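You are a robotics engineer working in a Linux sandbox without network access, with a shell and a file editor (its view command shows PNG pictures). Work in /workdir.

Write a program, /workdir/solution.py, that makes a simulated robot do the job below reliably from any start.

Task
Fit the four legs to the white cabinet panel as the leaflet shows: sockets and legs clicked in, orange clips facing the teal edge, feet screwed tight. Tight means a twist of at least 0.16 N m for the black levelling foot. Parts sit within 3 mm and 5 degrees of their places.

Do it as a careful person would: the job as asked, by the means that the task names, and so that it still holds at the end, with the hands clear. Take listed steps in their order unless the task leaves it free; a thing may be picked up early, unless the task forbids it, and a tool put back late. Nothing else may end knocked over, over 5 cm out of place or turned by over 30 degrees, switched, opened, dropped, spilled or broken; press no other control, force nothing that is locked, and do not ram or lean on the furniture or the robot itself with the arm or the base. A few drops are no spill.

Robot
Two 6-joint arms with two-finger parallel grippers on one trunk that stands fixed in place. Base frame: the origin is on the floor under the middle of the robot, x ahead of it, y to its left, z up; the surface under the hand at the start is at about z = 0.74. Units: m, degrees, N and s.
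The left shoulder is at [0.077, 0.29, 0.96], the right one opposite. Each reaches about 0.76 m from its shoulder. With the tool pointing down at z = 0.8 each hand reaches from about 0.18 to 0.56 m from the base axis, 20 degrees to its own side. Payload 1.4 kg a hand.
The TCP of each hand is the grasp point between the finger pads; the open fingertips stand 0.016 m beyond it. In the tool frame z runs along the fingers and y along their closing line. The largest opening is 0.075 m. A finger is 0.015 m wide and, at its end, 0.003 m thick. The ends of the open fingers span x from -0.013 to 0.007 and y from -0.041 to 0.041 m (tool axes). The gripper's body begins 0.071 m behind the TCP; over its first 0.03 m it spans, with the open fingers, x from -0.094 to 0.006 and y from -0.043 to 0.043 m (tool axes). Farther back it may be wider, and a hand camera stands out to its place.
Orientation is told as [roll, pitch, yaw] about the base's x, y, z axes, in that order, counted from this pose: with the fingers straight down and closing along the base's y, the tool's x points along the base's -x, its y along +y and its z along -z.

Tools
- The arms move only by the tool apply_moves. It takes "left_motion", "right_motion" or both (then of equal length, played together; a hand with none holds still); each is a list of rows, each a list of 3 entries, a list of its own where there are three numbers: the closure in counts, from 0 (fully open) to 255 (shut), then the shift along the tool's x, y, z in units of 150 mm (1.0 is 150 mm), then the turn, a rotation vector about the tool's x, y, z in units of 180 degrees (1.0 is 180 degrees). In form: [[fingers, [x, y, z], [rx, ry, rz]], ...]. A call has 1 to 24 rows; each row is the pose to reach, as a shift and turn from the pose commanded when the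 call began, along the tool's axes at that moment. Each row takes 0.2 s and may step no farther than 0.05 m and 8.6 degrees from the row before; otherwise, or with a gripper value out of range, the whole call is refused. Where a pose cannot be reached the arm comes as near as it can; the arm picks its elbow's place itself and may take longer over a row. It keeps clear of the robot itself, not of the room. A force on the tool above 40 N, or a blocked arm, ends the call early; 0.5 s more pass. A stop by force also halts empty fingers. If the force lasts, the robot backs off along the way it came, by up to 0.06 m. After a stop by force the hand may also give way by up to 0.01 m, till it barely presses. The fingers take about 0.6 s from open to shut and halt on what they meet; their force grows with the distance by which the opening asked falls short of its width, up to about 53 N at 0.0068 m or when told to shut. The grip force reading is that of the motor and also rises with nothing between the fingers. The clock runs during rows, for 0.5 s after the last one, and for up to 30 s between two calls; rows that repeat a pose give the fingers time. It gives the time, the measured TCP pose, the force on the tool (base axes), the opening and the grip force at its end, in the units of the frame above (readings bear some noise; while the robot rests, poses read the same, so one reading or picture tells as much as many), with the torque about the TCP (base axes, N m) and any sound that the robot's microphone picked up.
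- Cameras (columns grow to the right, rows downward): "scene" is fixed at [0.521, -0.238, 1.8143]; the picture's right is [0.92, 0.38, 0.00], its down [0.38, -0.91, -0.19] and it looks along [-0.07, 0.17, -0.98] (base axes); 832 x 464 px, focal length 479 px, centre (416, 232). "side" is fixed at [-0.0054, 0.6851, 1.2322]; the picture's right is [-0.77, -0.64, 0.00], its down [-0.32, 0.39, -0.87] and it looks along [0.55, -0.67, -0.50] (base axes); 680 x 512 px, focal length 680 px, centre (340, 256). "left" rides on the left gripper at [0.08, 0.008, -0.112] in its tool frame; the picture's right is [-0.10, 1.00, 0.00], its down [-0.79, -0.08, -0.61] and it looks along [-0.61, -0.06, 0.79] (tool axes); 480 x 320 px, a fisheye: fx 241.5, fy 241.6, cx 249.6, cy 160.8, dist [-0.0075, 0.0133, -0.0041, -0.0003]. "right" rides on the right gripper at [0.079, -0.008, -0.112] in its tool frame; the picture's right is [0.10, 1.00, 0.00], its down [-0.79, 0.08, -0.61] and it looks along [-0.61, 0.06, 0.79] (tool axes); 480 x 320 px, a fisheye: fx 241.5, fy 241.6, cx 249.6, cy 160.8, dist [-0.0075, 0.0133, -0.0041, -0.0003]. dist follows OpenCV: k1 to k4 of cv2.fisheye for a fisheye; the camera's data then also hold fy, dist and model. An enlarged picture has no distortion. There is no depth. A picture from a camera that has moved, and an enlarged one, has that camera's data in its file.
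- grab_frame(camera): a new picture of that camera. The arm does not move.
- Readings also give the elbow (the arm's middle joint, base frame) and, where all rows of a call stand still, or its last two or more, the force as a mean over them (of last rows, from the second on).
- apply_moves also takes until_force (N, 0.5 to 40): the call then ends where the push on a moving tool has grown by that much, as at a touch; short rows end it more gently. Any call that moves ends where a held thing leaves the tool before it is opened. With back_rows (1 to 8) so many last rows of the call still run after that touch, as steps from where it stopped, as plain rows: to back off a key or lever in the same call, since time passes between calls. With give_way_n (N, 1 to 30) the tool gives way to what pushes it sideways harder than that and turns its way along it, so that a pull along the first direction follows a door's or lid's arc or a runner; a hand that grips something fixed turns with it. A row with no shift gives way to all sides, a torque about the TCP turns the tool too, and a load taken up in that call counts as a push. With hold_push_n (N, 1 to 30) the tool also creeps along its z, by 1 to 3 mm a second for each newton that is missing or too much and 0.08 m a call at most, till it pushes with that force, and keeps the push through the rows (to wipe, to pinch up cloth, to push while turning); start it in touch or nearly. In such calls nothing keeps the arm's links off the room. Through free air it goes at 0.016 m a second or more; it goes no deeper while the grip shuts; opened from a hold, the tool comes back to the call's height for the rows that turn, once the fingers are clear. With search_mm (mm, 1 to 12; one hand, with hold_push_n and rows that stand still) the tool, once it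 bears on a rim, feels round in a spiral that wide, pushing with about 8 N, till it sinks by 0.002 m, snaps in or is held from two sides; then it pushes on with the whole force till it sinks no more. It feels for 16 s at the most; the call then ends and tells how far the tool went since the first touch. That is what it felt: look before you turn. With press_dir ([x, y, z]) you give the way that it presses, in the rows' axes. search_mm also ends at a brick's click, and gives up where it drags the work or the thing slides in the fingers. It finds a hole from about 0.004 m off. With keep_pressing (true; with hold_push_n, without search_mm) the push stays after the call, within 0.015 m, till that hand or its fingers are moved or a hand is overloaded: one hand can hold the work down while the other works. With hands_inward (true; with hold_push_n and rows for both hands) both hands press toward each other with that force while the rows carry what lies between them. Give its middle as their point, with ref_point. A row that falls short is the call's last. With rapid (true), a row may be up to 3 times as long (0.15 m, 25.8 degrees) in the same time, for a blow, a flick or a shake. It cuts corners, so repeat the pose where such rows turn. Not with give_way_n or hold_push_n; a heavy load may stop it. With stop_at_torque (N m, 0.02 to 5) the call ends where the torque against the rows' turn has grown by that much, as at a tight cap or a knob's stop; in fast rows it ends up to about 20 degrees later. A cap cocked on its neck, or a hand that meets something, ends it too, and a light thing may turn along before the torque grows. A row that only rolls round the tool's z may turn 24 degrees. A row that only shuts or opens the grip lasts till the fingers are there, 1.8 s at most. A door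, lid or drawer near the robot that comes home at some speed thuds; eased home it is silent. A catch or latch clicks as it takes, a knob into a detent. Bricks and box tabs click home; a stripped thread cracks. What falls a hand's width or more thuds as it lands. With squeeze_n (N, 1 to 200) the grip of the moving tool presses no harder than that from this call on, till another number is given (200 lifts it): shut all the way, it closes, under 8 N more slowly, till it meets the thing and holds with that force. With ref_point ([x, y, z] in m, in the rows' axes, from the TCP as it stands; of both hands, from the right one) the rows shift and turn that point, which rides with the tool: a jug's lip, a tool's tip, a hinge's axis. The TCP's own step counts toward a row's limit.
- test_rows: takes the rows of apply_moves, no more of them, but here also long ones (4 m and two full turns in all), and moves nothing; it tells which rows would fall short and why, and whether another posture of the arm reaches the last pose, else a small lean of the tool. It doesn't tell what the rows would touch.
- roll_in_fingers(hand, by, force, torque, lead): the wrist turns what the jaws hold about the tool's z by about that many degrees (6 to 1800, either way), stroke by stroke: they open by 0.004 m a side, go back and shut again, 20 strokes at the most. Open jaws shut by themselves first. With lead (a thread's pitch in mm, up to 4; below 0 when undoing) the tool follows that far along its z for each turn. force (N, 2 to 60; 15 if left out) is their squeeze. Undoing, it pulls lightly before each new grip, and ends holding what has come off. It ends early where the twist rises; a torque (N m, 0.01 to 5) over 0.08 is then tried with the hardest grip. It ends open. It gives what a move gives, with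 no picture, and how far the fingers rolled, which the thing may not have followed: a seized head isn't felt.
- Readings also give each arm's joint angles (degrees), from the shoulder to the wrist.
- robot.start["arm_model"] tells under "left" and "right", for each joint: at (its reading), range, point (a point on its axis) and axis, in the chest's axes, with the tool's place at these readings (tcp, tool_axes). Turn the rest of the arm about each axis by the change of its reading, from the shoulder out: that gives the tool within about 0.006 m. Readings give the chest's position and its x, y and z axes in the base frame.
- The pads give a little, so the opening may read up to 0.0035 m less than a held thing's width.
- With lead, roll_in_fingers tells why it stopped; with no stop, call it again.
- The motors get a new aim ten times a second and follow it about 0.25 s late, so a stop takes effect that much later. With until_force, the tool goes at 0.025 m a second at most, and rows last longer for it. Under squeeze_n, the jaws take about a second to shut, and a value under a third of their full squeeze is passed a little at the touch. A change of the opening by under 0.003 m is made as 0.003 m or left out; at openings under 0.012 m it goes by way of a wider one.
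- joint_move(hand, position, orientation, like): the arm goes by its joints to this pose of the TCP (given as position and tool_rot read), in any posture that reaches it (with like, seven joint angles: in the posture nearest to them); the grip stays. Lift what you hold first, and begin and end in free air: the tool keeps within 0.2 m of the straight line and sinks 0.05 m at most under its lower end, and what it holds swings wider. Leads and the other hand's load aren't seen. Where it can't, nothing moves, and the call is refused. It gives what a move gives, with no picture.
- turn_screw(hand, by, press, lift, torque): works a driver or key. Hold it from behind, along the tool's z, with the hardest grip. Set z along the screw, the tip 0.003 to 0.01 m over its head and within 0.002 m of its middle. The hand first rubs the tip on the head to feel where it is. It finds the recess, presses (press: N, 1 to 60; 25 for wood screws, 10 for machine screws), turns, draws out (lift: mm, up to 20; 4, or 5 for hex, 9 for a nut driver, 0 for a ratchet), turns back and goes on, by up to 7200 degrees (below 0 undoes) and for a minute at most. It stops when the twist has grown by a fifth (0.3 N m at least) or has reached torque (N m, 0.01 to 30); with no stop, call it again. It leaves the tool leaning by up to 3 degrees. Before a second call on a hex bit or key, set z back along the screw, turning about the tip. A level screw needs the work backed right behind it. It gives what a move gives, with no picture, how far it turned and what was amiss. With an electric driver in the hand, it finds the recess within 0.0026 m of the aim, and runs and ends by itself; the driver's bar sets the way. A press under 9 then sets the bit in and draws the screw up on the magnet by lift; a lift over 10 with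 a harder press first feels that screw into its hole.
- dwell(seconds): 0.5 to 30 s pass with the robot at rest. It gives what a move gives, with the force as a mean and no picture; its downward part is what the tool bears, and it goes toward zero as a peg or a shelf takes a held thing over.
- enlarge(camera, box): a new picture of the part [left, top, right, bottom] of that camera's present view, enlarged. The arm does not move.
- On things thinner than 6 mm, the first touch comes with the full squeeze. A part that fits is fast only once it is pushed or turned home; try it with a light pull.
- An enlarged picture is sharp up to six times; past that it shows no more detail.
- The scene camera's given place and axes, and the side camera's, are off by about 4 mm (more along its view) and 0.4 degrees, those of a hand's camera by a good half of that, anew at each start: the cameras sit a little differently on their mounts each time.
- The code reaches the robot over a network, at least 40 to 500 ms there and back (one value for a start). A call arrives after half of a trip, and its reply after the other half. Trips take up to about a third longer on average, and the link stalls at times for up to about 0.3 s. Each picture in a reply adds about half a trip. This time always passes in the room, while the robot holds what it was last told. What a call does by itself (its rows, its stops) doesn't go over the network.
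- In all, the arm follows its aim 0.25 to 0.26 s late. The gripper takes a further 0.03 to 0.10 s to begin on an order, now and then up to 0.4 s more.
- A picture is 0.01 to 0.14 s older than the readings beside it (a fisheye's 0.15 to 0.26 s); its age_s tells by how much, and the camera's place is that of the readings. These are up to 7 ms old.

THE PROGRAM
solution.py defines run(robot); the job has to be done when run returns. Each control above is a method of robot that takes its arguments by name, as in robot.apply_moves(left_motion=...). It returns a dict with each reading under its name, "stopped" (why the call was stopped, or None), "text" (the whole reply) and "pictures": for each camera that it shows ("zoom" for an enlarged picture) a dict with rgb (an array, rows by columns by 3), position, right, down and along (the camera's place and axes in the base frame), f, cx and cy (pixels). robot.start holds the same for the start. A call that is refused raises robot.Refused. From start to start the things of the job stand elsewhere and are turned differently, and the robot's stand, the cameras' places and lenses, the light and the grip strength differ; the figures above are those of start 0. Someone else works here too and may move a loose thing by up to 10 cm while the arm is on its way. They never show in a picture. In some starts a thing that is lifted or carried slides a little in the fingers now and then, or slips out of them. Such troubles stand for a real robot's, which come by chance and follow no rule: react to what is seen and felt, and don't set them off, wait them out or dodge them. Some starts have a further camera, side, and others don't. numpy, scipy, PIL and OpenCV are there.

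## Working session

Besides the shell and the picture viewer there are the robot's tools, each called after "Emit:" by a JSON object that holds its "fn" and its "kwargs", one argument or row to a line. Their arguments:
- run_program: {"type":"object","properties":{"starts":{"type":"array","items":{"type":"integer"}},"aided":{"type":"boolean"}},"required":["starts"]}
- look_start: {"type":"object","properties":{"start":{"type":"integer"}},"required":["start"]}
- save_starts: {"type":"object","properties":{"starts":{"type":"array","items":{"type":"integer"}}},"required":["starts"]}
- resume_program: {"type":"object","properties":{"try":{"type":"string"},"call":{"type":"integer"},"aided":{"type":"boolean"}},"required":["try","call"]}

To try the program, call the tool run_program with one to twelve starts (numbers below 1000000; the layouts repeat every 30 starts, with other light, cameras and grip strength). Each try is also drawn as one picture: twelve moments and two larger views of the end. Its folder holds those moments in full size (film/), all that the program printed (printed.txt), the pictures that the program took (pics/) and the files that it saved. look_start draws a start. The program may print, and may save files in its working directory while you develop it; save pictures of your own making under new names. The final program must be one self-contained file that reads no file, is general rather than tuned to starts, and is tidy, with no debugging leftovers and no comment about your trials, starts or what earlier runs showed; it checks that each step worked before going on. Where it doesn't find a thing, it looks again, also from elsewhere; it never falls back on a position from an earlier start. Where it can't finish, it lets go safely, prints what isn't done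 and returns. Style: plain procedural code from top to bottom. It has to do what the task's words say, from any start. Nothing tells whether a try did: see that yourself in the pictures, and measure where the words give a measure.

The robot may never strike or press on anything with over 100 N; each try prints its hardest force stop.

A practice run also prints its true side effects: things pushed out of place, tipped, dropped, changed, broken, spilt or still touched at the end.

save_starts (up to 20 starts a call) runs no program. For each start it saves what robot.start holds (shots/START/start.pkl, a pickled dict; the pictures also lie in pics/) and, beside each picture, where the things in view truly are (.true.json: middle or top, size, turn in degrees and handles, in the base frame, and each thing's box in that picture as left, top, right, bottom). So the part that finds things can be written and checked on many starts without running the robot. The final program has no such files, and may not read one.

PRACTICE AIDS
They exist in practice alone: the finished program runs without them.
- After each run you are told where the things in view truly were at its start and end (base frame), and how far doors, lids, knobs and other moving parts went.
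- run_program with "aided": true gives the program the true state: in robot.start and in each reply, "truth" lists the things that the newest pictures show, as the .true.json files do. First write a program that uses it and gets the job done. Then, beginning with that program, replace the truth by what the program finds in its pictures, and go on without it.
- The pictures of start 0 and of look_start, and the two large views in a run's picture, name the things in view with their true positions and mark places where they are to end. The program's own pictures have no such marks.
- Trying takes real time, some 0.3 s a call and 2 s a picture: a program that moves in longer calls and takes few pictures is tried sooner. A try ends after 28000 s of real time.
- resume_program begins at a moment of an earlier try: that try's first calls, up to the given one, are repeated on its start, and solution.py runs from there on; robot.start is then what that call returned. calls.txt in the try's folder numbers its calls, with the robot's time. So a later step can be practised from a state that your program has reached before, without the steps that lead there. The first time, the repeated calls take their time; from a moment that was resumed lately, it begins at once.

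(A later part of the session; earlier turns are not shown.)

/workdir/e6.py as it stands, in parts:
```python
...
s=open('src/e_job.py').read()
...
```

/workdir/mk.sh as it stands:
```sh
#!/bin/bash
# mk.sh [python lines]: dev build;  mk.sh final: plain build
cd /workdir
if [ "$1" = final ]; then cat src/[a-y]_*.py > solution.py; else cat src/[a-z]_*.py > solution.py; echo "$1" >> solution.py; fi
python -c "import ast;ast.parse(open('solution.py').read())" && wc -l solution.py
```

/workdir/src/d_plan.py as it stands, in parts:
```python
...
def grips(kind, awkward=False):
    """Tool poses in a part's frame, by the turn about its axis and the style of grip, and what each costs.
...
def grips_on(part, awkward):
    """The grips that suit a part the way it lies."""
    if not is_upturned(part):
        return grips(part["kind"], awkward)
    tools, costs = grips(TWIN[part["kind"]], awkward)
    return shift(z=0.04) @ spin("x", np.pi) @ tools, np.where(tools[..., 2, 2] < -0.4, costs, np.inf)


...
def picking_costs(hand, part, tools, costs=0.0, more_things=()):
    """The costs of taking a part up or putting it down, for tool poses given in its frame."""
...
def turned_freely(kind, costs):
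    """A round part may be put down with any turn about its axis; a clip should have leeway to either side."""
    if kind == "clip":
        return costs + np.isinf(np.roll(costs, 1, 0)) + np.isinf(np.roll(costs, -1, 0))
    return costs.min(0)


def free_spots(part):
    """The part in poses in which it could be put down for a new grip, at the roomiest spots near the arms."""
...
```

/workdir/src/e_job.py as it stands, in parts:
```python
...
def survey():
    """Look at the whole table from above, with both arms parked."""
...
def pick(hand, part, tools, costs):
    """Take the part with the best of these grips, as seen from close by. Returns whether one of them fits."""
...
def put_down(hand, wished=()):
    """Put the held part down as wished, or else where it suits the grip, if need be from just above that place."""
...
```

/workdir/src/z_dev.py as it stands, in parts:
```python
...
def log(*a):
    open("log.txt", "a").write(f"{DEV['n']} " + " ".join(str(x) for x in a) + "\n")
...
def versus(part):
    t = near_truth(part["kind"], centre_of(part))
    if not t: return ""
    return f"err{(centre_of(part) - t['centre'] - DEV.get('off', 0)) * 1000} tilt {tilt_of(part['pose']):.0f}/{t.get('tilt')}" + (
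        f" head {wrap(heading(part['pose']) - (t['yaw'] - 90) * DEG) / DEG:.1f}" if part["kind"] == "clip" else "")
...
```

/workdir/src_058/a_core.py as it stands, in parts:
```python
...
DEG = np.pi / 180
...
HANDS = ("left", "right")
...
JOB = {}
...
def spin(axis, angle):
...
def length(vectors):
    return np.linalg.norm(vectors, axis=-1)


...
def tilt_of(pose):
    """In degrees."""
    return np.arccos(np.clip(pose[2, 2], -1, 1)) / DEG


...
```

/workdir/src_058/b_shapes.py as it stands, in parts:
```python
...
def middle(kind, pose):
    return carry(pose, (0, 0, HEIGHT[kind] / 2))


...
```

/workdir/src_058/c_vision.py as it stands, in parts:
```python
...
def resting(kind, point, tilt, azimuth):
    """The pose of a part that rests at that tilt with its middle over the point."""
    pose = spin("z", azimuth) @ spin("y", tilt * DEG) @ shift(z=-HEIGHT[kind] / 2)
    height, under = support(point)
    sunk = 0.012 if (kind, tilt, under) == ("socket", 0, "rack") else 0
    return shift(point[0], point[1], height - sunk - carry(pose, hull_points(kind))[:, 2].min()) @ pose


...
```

```bash
cd /workdir && grep "STEP" runs/058_start221/log.txt | awk '{print $1,$3,$4}' | tr '\n' ' '; cat > x_upturn.py <<'E'
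def make_upturned(kind, near):
    JOB["setbacks"] = 0
    survey()
    for target in ({"foot": 74, "socket": 104}[kind], 180):
        part = min([p for p in JOB["loose"] if p["kind"] == kind], key=lambda p: length(middle(kind, p["pose"])[:2] - near))
        tools, costs = grips(kind, True) if target < 180 else grips_on(dict(part, pose=spin("x", np.pi)), True)
        best = (np.inf,)
        points = [middle(kind, s["pose"]) for s in free_spots(dict(part, pose=np.eye(4))) if tilt_of(s["pose"]) < 1]
        for hand in HANDS:
            picking = picking_costs(hand, part, tools, costs)
            for point in points[:4]:
                for az in (range(0, 360, 45) if target < 180 else [0]):
                    spot = {"kind": kind, "pose": resting(kind, point, target, az * DEG)}
                    level = np.abs((spot["pose"] @ tools)[..., 2, 1]) < 0.1
                    putting = turned_freely(kind, picking_costs(hand, spot, tools, np.where(level, 0, np.inf)))
                    c = (picking + putting).min()
                    if c < best[0]: best = (c, hand, spot, putting)
        c, hand, spot, putting = best; log("MAKE", kind, target, c, hand, spot["pose"][:3, 3] * 1000)
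        pick(hand, part, tools, costs + putting); put_down(hand, [spot["pose"]]); near = middle(kind, spot["pose"])[:2]
        survey(); log("   now", [(p["kind"], round(tilt_of(p["pose"])), round(p["merit"]), versus(p)) for p in JOB["loose"] if length(middle(p["kind"], p["pose"])[:2] - near) < 0.04])
E
./mk.sh "$(cat x_upturn.py)
DEV.update(resume='/workdir/runs/058_start221/state_0482.pkl')
def script():
    make_upturned('foot', (0.285,-0.05))
    JOB['loose'] = []
    old = choose
    globals()['choose'] = lambda kind, hole: (JOB.update(loose=sorted(JOB['loose'], key=lambda p: -tilt_of(p['pose']))), [p.update(kind='foot') or JOB['misses'].extend([middle('foot', p['pose'])] * 9) for p in JOB['loose'][1:] if not JOB['misses']], old(kind, hole))[-1]
    persist(fit_part, 'foot', fitting_order()[-4][1])
DEV['script'] = script"; ls runs/058_start221/state_04*
```

```text
7 () t 80 ('socket', 0) 112 ('socket', 1) 147 ('socket', 2) 182 ('socket', 3) 214 ('leg', 0) 258 ('leg', 1) 301 ('leg', 2) 345 ('leg', 3) 407 ('clip', 2) 444 ('clip', 3) 482 ('foot', 0) 614 ('foot', 1) 735 ('foot', 2) 855 ('foot', 3) 976 () t 991 () t 2322 solution.py
runs/058_start221/state_0407.pkl
runs/058_start221/state_0444.pkl
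runs/058_start221/state_0482.pkl
```

```bash
cd /workdir; ls; ls runs | tail -5; cat mk.sh; wc -l src/*.py; cat x_upturn.py
```

```text
dev_base.py
e1.py
e10.py
e2.py
e3.py
e4.py
e5.py
e6.py
e7.py
e8.py
e9.py
ed.py
errmodel.py
exp.py
exp1.py
exp2.py
exp_a.py
kin_test.py
lagan.py
lg.sh
lib0.py
mk.sh
mk_layouts.py
mk_layouts2.py
o1.txt
o2.txt
offl.py
pics
plansim.py
pnp0.py
probe.py
rs.py
rs2.py
runs
sc1.py
sheet.py
shots
solution.py
src
src_033
src_037
src_044
src_052
src_058
start0
t1.py
t10.py
t11.py
t12.py
t13.py
t14.py
t15.py
t16.py
t17.py
t18.py
t19.py
t2.py
t20.py
t21.py
t22.py
t23.py
t24.py
t25.py
t26.py
t27.py
t28.py
t3.py
t30.py
t31.py
t32.py
t33.py
t34.py
t35.py
t36.py
t37.py
t38.py
t39.py
t4.py
t40.py
t41.py
t42.py
t43.py
t44.py
t45.py
t46.py
t47.py
t48.py
t49.py
t5.py
t50.py
t51.py
t52.py
t53.py
t54.py
t55.py
t56.py
t57.py
t58.py
t59.py
t6.py
t60.py
t61.py
t62.py
t7.py
t8.py
t9.py
truth.py
v
x_settle.py
x_upturn.py
058_start219
058_start221
058_start233
058_start247
059_start247
#!/bin/bash
# mk.sh [python lines]: dev build;  mk.sh final: plain build
cd /workdir
if [ "$1" = final ]; then cat src/[a-y]_*.py > solution.py; else cat src/[a-z]_*.py > solution.py; echo "$1" >> solution.py; fi
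python -c "import ast;ast.parse(open('solution.py').read())" && wc -l solution.py
   325 src/a_core.py
   122 src/b_shapes.py
   418 src/c_vision.py
   420 src/d_plan.py
   833 src/e_job.py
   176 src/z_dev.py
  2294 total
def make_upturned(kind, near):
    JOB["setbacks"] = 0
    survey()
    for target in ({"foot": 74, "socket": 104}[kind], 180):
        part = min([p for p in JOB["loose"] if p["kind"] == kind], key=lambda p: length(middle(kind, p["pose"])[:2] - near))
        tools, costs = grips(kind, True) if target < 180 else grips_on(dict(part, pose=spin("x", np.pi)), True)
        best = (np.inf,)
        points = [middle(kind, s["pose"]) for s in free_spots(dict(part, pose=np.eye(4))) if tilt_of(s["pose"]) < 1]
        for hand in HANDS:
            picking = picking_costs(hand, part, tools, costs)
            for point in points[:4]:
                for az in (range(0, 360, 45) if target < 180 else [0]):
                    spot = {"kind": kind, "pose": resting(kind, point, target, az * DEG)}
                    level = np.abs((spot["pose"] @ tools)[..., 2, 1]) < 0.1
                    putting = turned_freely(kind, picking_costs(hand, spot, tools, np.where(level, 0, np.inf)))
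                    c = (picking + putting).min()
                    if c < best[0]: best = (c, hand, spot, putting)
        c, hand, spot, putting = best; log("MAKE", kind, target, c, hand, spot["pose"][:3, 3] * 1000)
        pick(hand, part, tools, costs + putting); put_down(hand, [spot["pose"]]); near = middle(kind, spot["pose"])[:2]
        survey(); log("   now", [(p["kind"], round(tilt_of(p["pose"])), round(p["merit"]), versus(p)) for p in JOB["loose"] if length(middle(p["kind"], p["pose"])[:2] - near) < 0.04])
```

```bash
cd /workdir; cat src/a_core.py src/b_shapes.py
```

```text
"""Fit four legs to the cabinet panel: sockets, legs, clips, feet.

Poses are 4 x 4 matrices in the base frame; lengths are in m and angles in rad.
"""
import cv2
import numpy as np
from scipy.optimize import least_squares
from scipy.spatial.transform import Rotation

DEG = np.pi / 180
TABLE, TABLE_WIDTH = 0.74, 0.794
UP = np.array([0.0, 0.0, 1.0])
HANDS = ("left", "right")

# What the program knows at present; run() fills these in.
JOB = {}
ARM = {}


class Setback(Exception):
    """A step did not work out and has to be tried anew."""


# ---------------------------------------------------------------- poses

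def shift(x=0.0, y=0.0, z=0.0):
    steps = np.stack(np.broadcast_arrays(x, y, z), -1)
    pose = np.tile(np.eye(4), steps.shape[:-1] + (1, 1))
    pose[..., :3, 3] = steps
    return pose


def spin(axis, angle):
    i, j = {"x": (1, 2), "y": (2, 0), "z": (0, 1)}[axis]
    pose = np.tile(np.eye(4), np.shape(angle) + (1, 1))
    pose[..., i, i] = pose[..., j, j] = np.cos(angle)
    pose[..., j, i] = np.sin(angle)
    pose[..., i, j] = -np.sin(angle)
    return pose


def pose_of(vector):
    """The pose for a shift and a rotation vector."""
    pose = shift(*vector[:3])
    pose[:3, :3] = Rotation.from_rotvec(vector[3:]).as_matrix()
    return pose


def vector_of(pose):
    return np.concatenate([pose[..., :3, 3], Rotation.from_matrix(pose[..., :3, :3]).as_rotvec()], -1)


def inverse(pose):
    return np.linalg.inv(pose)


def carry(pose, points):
    """Points given in a frame, seen from outside it."""
    return np.asarray(points) @ np.swapaxes(pose[..., :3, :3], -1, -2) + (
        pose[..., None, :3, 3] if np.ndim(points) > 1 else pose[..., :3, 3])


def length(vectors):
    return np.linalg.norm(vectors, axis=-1)


def unit(vectors):
    return vectors / np.maximum(length(vectors), 1e-12)[..., None]


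def wrap(angle):
    return (angle + np.pi) % (2 * np.pi) - np.pi


def heading(pose):
    return np.arctan2(pose[1, 0], pose[0, 0])


def tilt_of(pose):
    """In degrees."""
    return np.arccos(np.clip(pose[2, 2], -1, 1)) / DEG


def pointing(azimuth, tilt):
    """Fingers down, then swung toward the azimuth by tilt, which lowers the hand's camera."""
    return spin("z", azimuth) @ spin("y", np.pi - tilt)


# ---------------------------------------------------------------- the arms

SHOULDER = {"left": np.array([0.06, 0.3, 0.96]), "right": np.array([0.06, -0.3, 0.96])}
SHOULDER_LINK, UPPER_ARM, FOREARM, WRIST_LINK, ELBOW_BEND = 0.02, 0.264, 0.2523, 0.074, 13.76 * DEG
TOOL = shift(0.044, 0, 0.1663)
JOINT_AXES = (2, 1, 1, 1, 0, 2)
JOINT_LOW = np.array([-140, -84, 24, -85, -85, -115]) * DEG
JOINT_HIGH = np.array([140, 114, 171, 85, 85, 115]) * DEG
LINK_MASS = np.array([1.47, 0.98, 0.47, 0.4, 0.7])
STIFFNESS = np.array([80.0, 80.0, 80.0, 10.0, 10.0, 10.0])
SAG = np.array([0.03, 0.03, 0.1, 0.28, 0.25, 0.2]) * DEG
FRICTION = np.array([0.12, 0.38, 0.3, 0.28, 0.2, 0.17]) * DEG
# Spread of an arm's errors: joint zeros, sag, place of the shoulder, place of the camera.
ERROR_SPREAD = np.concatenate([
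    np.array([1, 1, 1, 4, 2, 4]) * DEG, np.array([0.001, 0.02, 0.04, 0.08, 0.08, 0.001]) * DEG,
    [0.015, 0.01, 0.01, 0.5 * DEG, DEG, 0.01 * DEG], [0.002, 0.002, 0.004], [0.25 * DEG] * 3])
FULL_GAP = 0.075


def links(hand, q):
    """The frames of the six joints and of the tool."""
    q = np.moveaxis(q, -1, 0)
    steps = [shift(*SHOULDER[hand]) @ spin("z", q[0]), shift(SHOULDER_LINK) @ spin("y", q[1]),
             shift(z=UPPER_ARM) @ spin("y", q[2] - ELBOW_BEND), shift(z=FOREARM) @ spin("y", q[3] + ELBOW_BEND),
             shift(z=WRIST_LINK) @ spin("x", q[4]), spin("z", q[5]), TOOL]
    frames = [steps[0]]
    for step in steps[1:]:
        frames.append(frames[-1] @ step)
    return np.stack(frames, -3)


def joints(hand, tool):
    """Joint angles for tool poses; out of reach, the elbow comes out straight and so beyond its range."""
    x, y, z = np.moveaxis((tool @ inverse(TOOL))[..., :3, 3] - SHOULDER[hand], -1, 0)
    pan = np.arctan2(y, x)
    turned = spin("z", -pan) @ tool
    pitch = np.arctan2(turned[..., 0, 2], turned[..., 2, 2]) % (2 * np.pi)
    wrist = spin("y", -pitch) @ turned
    out, up = np.hypot(x, y) - SHOULDER_LINK - WRIST_LINK * np.sin(pitch), z - WRIST_LINK * np.cos(pitch)
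    elbow = np.arccos(np.clip((out**2 + up**2 - UPPER_ARM**2 - FOREARM**2) / (2 * UPPER_ARM * FOREARM), -1, 1))
    lift = np.arctan2(out, up) - np.arctan2(FOREARM * np.sin(elbow), UPPER_ARM + FOREARM * np.cos(elbow))
    return np.stack([pan, lift, elbow + ELBOW_BEND, pitch - lift - elbow - ELBOW_BEND,
                     np.arctan2(-wrist[..., 1, 2], wrist[..., 2, 2]),
                     np.arctan2(-wrist[..., 0, 1], wrist[..., 0, 0])], -1)


def slack(q):
    """How far the joints are from the ends of their ranges."""
    return np.minimum(q - JOINT_LOW, JOINT_HIGH - q).min(-1)


def torques(frames, point, force):
    """Joint torques from a force at a point."""
    axes = np.stack([frames[..., j, :3, axis] for j, axis in enumerate(JOINT_AXES)], -2)
    return (axes * np.cross(point[..., None, :] - frames[..., :6, :3, 3], force)).sum(-1)


def sag(hand, q, errors):
    frames = links(hand, q)
    at, tool = frames[..., :3, 3], frames[..., 5, :, :]
    middles = [(at[..., k, :] + at[..., k + 1, :]) / 2 for k in (1, 2, 3)]
    middles += [carry(tool, (0, 0, 0.02)), carry(tool, (0.012, 0, 0.08))]
    load = sum(torques(frames, middle, -9.81 * mass * UP) * (np.arange(6) <= k + 1)
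               for k, (middle, mass) in enumerate(zip(middles, LINK_MASS)))
    return load * (SAG + errors[6:12])


def mount(hand, errors):
    return shift(*SHOULDER[hand]) @ pose_of(errors[12:18]) @ shift(*-SHOULDER[hand])


def true_links(hand, q, errors=None):
    """Where the arm truly is when its motors read q."""
    errors = ARM[hand]["errors"] if errors is None else errors
    return mount(hand, errors) @ links(hand, q + errors[:6] + sag(hand, q, errors))


def motor_angles(hand, tool, force=None, point=(0, 0, 0)):
    """What to tell the motors so that the tool truly gets there and presses with that force at that point of it.

    For a pose out of reach, all angles lie far beyond their ranges.
    """
    errors = ARM[hand]["errors"]
    q = joints(hand, inverse(mount(hand, errors)) @ tool)
    aim = q - errors[:6] - sag(hand, q, errors)
    if force is not None:
        frames = links(hand, q)
        aim += torques(frames, carry(frames[..., 6, :, :], point), force) * (1 / STIFFNESS + SAG)
    return np.where(q[..., 2:3] > ELBOW_BEND + 1e-6, aim, -np.pi)


# ---------------------------------------------------------------- talking to the robot

def ask(control, **arguments):
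    """Call the robot and keep its latest readings and what it heard."""
    reply = getattr(JOB["robot"], control)(**arguments)
    if "left_position" in reply:
        JOB["readings"] = reply
    JOB["snaps"] += "snap" in str(reply.get("heard", ""))
    return reply


def reading(hand, name):
    return np.array(JOB["readings"][f"{hand}_{name}"])


def read_pose(hand):
    pose = shift(*reading(hand, "position"))
    pose[:3, :3] = Rotation.from_euler("xyz", reading(hand, "tool_rot"), degrees=True).as_matrix()
    return pose @ pointing(0, 0)


def read_angles(hand):
    return joints(hand, read_pose(hand))


def tool_pose(hand):
    return true_links(hand, read_angles(hand))[6]


def small_steps(hand, waypoints, pace):
    """Joint angles, one set a row, along straight lines in joint space through the waypoints."""
    rows, last = [], ARM[hand]["aim"]
    for q in waypoints:
        poses = links(hand, np.linspace(last, q, 13))[:, 6]
        moves = vector_of(inverse(poses[:-1]) @ poses[1:])
        count = max(12 * length(moves[:, :3]).max() / 0.047, 12 * length(moves[:, 3:]).max() / (8.2 * DEG),
                    np.abs(q - last)[:3].max() / (6.5 * DEG))
        rows += list(np.linspace(last, q, max(int(np.ceil(count / pace)), 1) + 1)[1:])
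        last = q
    return rows


def drive(hand, waypoints, pace=1.0, rest=0, **options):
    """Move through the waypoints (motor angles). Returns why the arm stopped early, or None."""
    arm = ARM[hand]
    if slack(np.array(waypoints)).min() < -30 * DEG:
        raise Setback(f"the {hand} arm does not reach there")
    todo = small_steps(hand, np.clip(waypoints, JOINT_LOW, JOINT_HIGH), pace)
    todo += todo[-1:] * rest
    while todo:
        moves = vector_of(inverse(links(hand, arm["aim"])[6]) @ links(hand, np.array(todo[:24]))[:, 6])
        count = int(np.argmax(np.append(length(moves[:, 3:]) > 170 * DEG, True)))
        rows = [[arm["fingers"], (move[:3] / 0.15).tolist(), (move[3:] / np.pi).tolist()] for move in moves[:count]]
        reply = ask("apply_moves", **{hand + "_motion": rows}, **options)
        trouble = reply["stopped"] or next((key for key in reply if "out of reach" in key), None)
        if trouble:
            # The aim that rows count from is now unknown, so set it anew.
            joint_move(hand, np.clip(read_angles(hand), JOINT_LOW + DEG / 4, JOINT_HIGH - DEG / 4))
            return trouble
        arm["aim"], todo = todo[count - 1], todo[count:]
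    return None


def move(hand, waypoints, pace=1.0, rest=0):
    trouble = drive(hand, waypoints, pace, rest)
    if trouble:
        raise Setback(f"the {hand} arm stopped: {trouble}")


def set_fingers(hand, gap):
    """Open to that gap, or with 0 shut with the full force."""
    counts = int(round(255 * (1 - gap / FULL_GAP)))
    if counts != ARM[hand]["fingers"]:
        ARM[hand]["fingers"] = counts
        drive(hand, [ARM[hand]["aim"]], rest=3)


def gap_of(hand):
    return float(reading(hand, "finger_gap"))


def joint_move(hand, q):
    pose = links(hand, q)[6]
    angles = Rotation.from_matrix((pose @ pointing(0, 0))[:3, :3]).as_euler("xyz", degrees=True)
    reply = ask("joint_move", hand=hand, position=pose[:3, 3].tolist(), orientation=angles.tolist())
    ARM[hand]["aim"] = read_angles(hand) if reply["stopped"] else q


# ---------------------------------------------------------------- pictures

def camera_pose(picture):
    pose = shift(*picture["position"])
    pose[:3, :3] = np.array([picture["right"], picture["down"], picture["along"]]).T
    return pose


def view_of(picture, pose):
    return {"rgb": np.asarray(picture["rgb"], np.float32), "pose": pose, "f": picture["f"],
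            "centre": np.array([picture["cx"], picture["cy"]]), "hidden": []}


def project(view, points):
    seen = carry(inverse(view["pose"]), points)
    return seen[..., :2] / np.maximum(seen[..., 2:], 1e-3) * view["f"] + view["centre"]


def sample(image, pixels):
    """Image values at pixel positions of shape (rows, columns, 2)."""
    pixels = (pixels - 0.5).astype(np.float32)
    return cv2.remap(image, pixels[..., 0], pixels[..., 1], cv2.INTER_LINEAR, borderMode=cv2.BORDER_REPLICATE)


def within(view, pixels, margin=2):
    return ((pixels > margin) & (pixels < np.array(view["rgb"].shape[1::-1]) - margin)).all(-1)


def scene_view(box=None):
    if box is None:
        picture = ask("grab_frame", camera="scene")["pictures"]["scene"]
    else:
        picture = ask("enlarge", camera="scene", box=[int(round(edge)) for edge in box])["pictures"]["zoom"]
    return view_of(picture, shift(z=JOB["scene_lift"]) @ camera_pose(picture))


def fisheye_pixels(hand, tool, points):
    lens = ARM[hand]["lens"]
    seen = carry(inverse(tool @ ARM[hand]["camera"]), points)
    return unit(seen[..., :2]) * np.arctan2(length(seen[..., :2]), seen[..., 2])[..., None] * lens[0] + lens[1:]


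def hand_view(hand, points, margin=8):
    """An enlarged picture from the hand's camera that takes in these points."""
    arm = ARM[hand]
    pixels = fisheye_pixels(hand, tool_pose(hand), points)
    low = np.clip(pixels.min(0) - margin, (70, 0), (350, 240))
    high = np.clip(pixels.max(0) + margin, low + 80, (430, 320))
    picture = ask("enlarge", camera=hand, box=[int(edge) for edge in (*low, *high)])["pictures"]["zoom"]
    tool, on_camera = tool_pose(hand), inverse(read_pose(hand) @ arm["camera"]) @ camera_pose(picture)
    on_camera[:3, 3] = 0
    view = view_of(picture, tool @ arm["camera"] @ pose_of(arm["errors"][18:]) @ on_camera)
    view["on_camera"] = on_camera
    for side in (-1, 1):
        finger = [(x, side * (gap_of(hand) / 2 + y), z) for x, z, thick in FINGER for y in (-0.002, thick + 0.002)]
        view["hidden"].append(project(view, carry(tool, finger)))
    view["hidden"] += [project(view, carry(tool, box_corners(box))) for box in GRIPPER_BOXES]
    return view


# ---------------------------------------------------------------- shapes

# Tubes round the z axis: inner radius, outer radius, bottom, top. Boxes: two opposite corners.
TUBES = {
    "socket": [(0, 0.0073, 0, 0.012), (0, 0.0275, 0.012, 0.016), (0.0175, 0.0217, 0.016, 0.040)],
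    "leg": [(0, 0.016, 0, 0.064), (0, 0.0155, 0.064, 0.100)],
    "clip": [(0.0168, 0.022, 0, 0.016)],
    "foot": [(0.0168, 0.021, 0, 0.024), (0, 0.0278, 0.024, 0.034)],
    "shoulder": [(0, 0.06, -0.1, 0.065)],
    "mast": [(0, 0.06, 0.8, 1.8)],
}
BOXES = {
    "clip": [((0.021, -0.006, 0, 0.036, 0.006, 0.016)), ((0.036, -0.022, 0, 0.040, 0.022, 0.016))],
    "panel": [(-0.12, -0.15, -0.018, 0.126, 0.15, 0)],
    "rack": [(-0.032, -0.078, -0.016, 0.032, 0.078, 0)],
    "leaflet": [(0, -0.21, -0.02, 0.3, 0.21, 0)],
    "beam": [(-0.08, -0.43, 0.80, 0.165, 0.43, 0.872)],
    "table": [(-2, -2, -1, 2, 2, 0)],
    "cabinet": [(0.1, -1, -0.5, 1.2, -0.015, 0.185)],
}
BODY = [{"kind": "beam", "pose": np.eye(4)}, {"kind": "mast", "pose": np.eye(4)}] + [
    {"kind": "shoulder", "pose": shift(*SHOULDER[hand])} for hand in HANDS]
HEIGHT = {"socket": 0.040, "leg": 0.100, "clip": 0.016, "foot": 0.034, "panel": 0, "beam": 0.872}
NEEDED = {"socket": 4, "leg": 4, "clip": 2, "foot": 4}
PITCH = 0.004
# The tilts at which a part can come to rest, and at which it may lean on something after a fall.
RESTS = {"socket": (0, 29, 104, 180), "leg": (90, 0), "clip": (0,), "foot": (0, 74, 180)}
LEANS = {"socket": range(15, 180, 25), "leg": (65, 78, 102, 115), "clip": (-20, 20), "foot": range(15, 180, 25)}
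# The panel's frame lies in the middle of its white top, with x toward the teal edge.
PANEL_TOP = TABLE + 0.018
HOLES = np.array([(x, y, 0) for x in (-0.075, 0.075) for y in (-0.105, 0.105)])
# Corners of a finger in the tool frame: x, z and its thickness there.
FINGER = ((0.008, 0.018, 0.003), (-0.009, 0.018, 0.003), (0.008, -0.072, 0.024), (-0.094, -0.052, 0.024))
FINGERTIP = np.array([(x, y, 0.016) for x in (-0.008, 0.007) for y in (-0.003, 0.003)])
GRIPPER_BOXES = ((-0.096, -0.047, -0.097, 0.008, 0.047, -0.069), (-0.076, -0.032, -0.15, -0.012, 0.032, -0.097))
CAMERA_TILT = 38 * DEG


def circle(radius, z, count):
    angles = np.arange(count) * 2 * np.pi / count
    return np.stack([radius * np.cos(angles), radius * np.sin(angles), np.full(count, z)], -1)


def box_corners(box):
    return np.array([(box[i], box[j], box[k]) for i in (0, 3) for j in (1, 4) for k in (2, 5)])


def hull_points(kind, count=12):
    """Points that span a thing."""
    rings = [circle(outer, z, count) for _, outer, *ends in TUBES.get(kind, []) for z in ends]
    return np.concatenate(rings + [box_corners(box) for box in BOXES.get(kind, [])])


def outline(thing):
    return carry(thing["pose"], hull_points(thing["kind"]))


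def middle(kind, pose):
    return carry(pose, (0, 0, HEIGHT[kind] / 2))


def distance(kind, points):
    """How far points in a thing's own frame lie outside it."""
    radius, z = np.hypot(points[..., 0], points[..., 1]), points[..., 2]
    excesses = [np.stack([np.maximum(radius - outer, (inner or -1) - radius), np.maximum(low - z, z - high)], -1)
                for inner, outer, low, high in TUBES.get(kind, [])]
    excesses += [np.maximum(np.array(box[:3]) - points, points - box[3:]) for box in BOXES.get(kind, [])]
    return np.min([length(np.maximum(excess, 0)) + np.minimum(excess.max(-1), 0) for excess in excesses], 0)


def first_hit(kind, eye, rays):
    """How far unit rays from the eye go till they meet a thing, in its own frame."""
    rays = np.where(np.abs(rays) < 1e-9, 1e-9, rays)
    flat = (rays[:, :2] ** 2).sum(1)
    nearest = -rays[:, :2] @ eye[:2] / flat
    passing = eye[:2] @ eye[:2] - nearest**2 * flat
    hits = []
    for inner, outer, low, high in TUBES.get(kind, []):
        bore, body = (np.sqrt(np.maximum(radius**2 - passing, 0) / flat) for radius in (inner, outer - 5e-5))
        ends = (np.array([[low + 5e-5], [high - 5e-5]]) - eye[2]) / rays[:, 2]
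        enter, leave = np.maximum(ends.min(0), nearest - body), np.minimum(ends.max(0), nearest + body)
        enter = np.where(np.abs(enter - nearest) < bore, nearest + bore, enter)
        hits.append(np.where(enter < leave, enter, np.inf))
    for box in BOXES.get(kind, []):
        ends = (np.reshape(box, (2, 1, 3)) + [[[5e-5]], [[-5e-5]]] - eye) / rays
        enter, leave = ends.min(0).max(1), ends.max(0).min(1)
        hits.append(np.where(enter < leave, enter, np.inf))
    return np.min(hits, 0)


def lines(ends, spacing):
    """Points and directions along straight edges."""
    points, ways = [], []
    for start, end in np.array(ends, float).reshape(-1, 2, 3):
        count = max(int(length(end - start) / spacing), 1)
        points.append(start + (end - start) * (np.arange(count)[:, None] + 0.5) / count)
        ways.append(np.tile(unit(end - start), (count, 1)))
    return points, ways


def edges(kind, eye, spacing):
    """Points and directions along a thing's sharp edges and, as seen from the eye, its round sides."""
    if kind == "panel":
        corners = [(-0.12, -0.15, 0), (0.12, -0.15, 0), (0.12, 0.15, 0), (-0.12, 0.15, 0)]
        points, ways = lines([(corners[k - 1], corners[k]) for k in range(4)], spacing)
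        ring = circle(0.0077, 0, 20)
        return points + [hole + ring for hole in HOLES], ways + [unit(np.cross(ring, UP))] * 4
    ends, rings = [], []
    for inner, outer, low, high in TUBES.get(kind, []):
        rings += [circle(radius, z, int(2 * np.pi * radius / spacing))
                  for radius in (inner, outer) for z in (low, high)
                  if radius and not any(other[1] > outer and z in other[2:] for other in TUBES[kind])]
        for side in (-1, 1):
            angle = np.arctan2(eye[1], eye[0]) + side * np.arccos(outer / max(length(eye[:2]), outer))
            ends += [(outer * np.cos(angle), outer * np.sin(angle), z) for z in (low, high)]
    for box in BOXES.get(kind, []):
        corners = box_corners(box)
        ends += [corners[n] for k in range(8) for bit in (1, 2, 4) if not k & bit for n in (k, k + bit)]
    points, ways = lines(ends, spacing)
    return points + rings, ways + [unit(np.cross(UP, ring)) for ring in rings]
```

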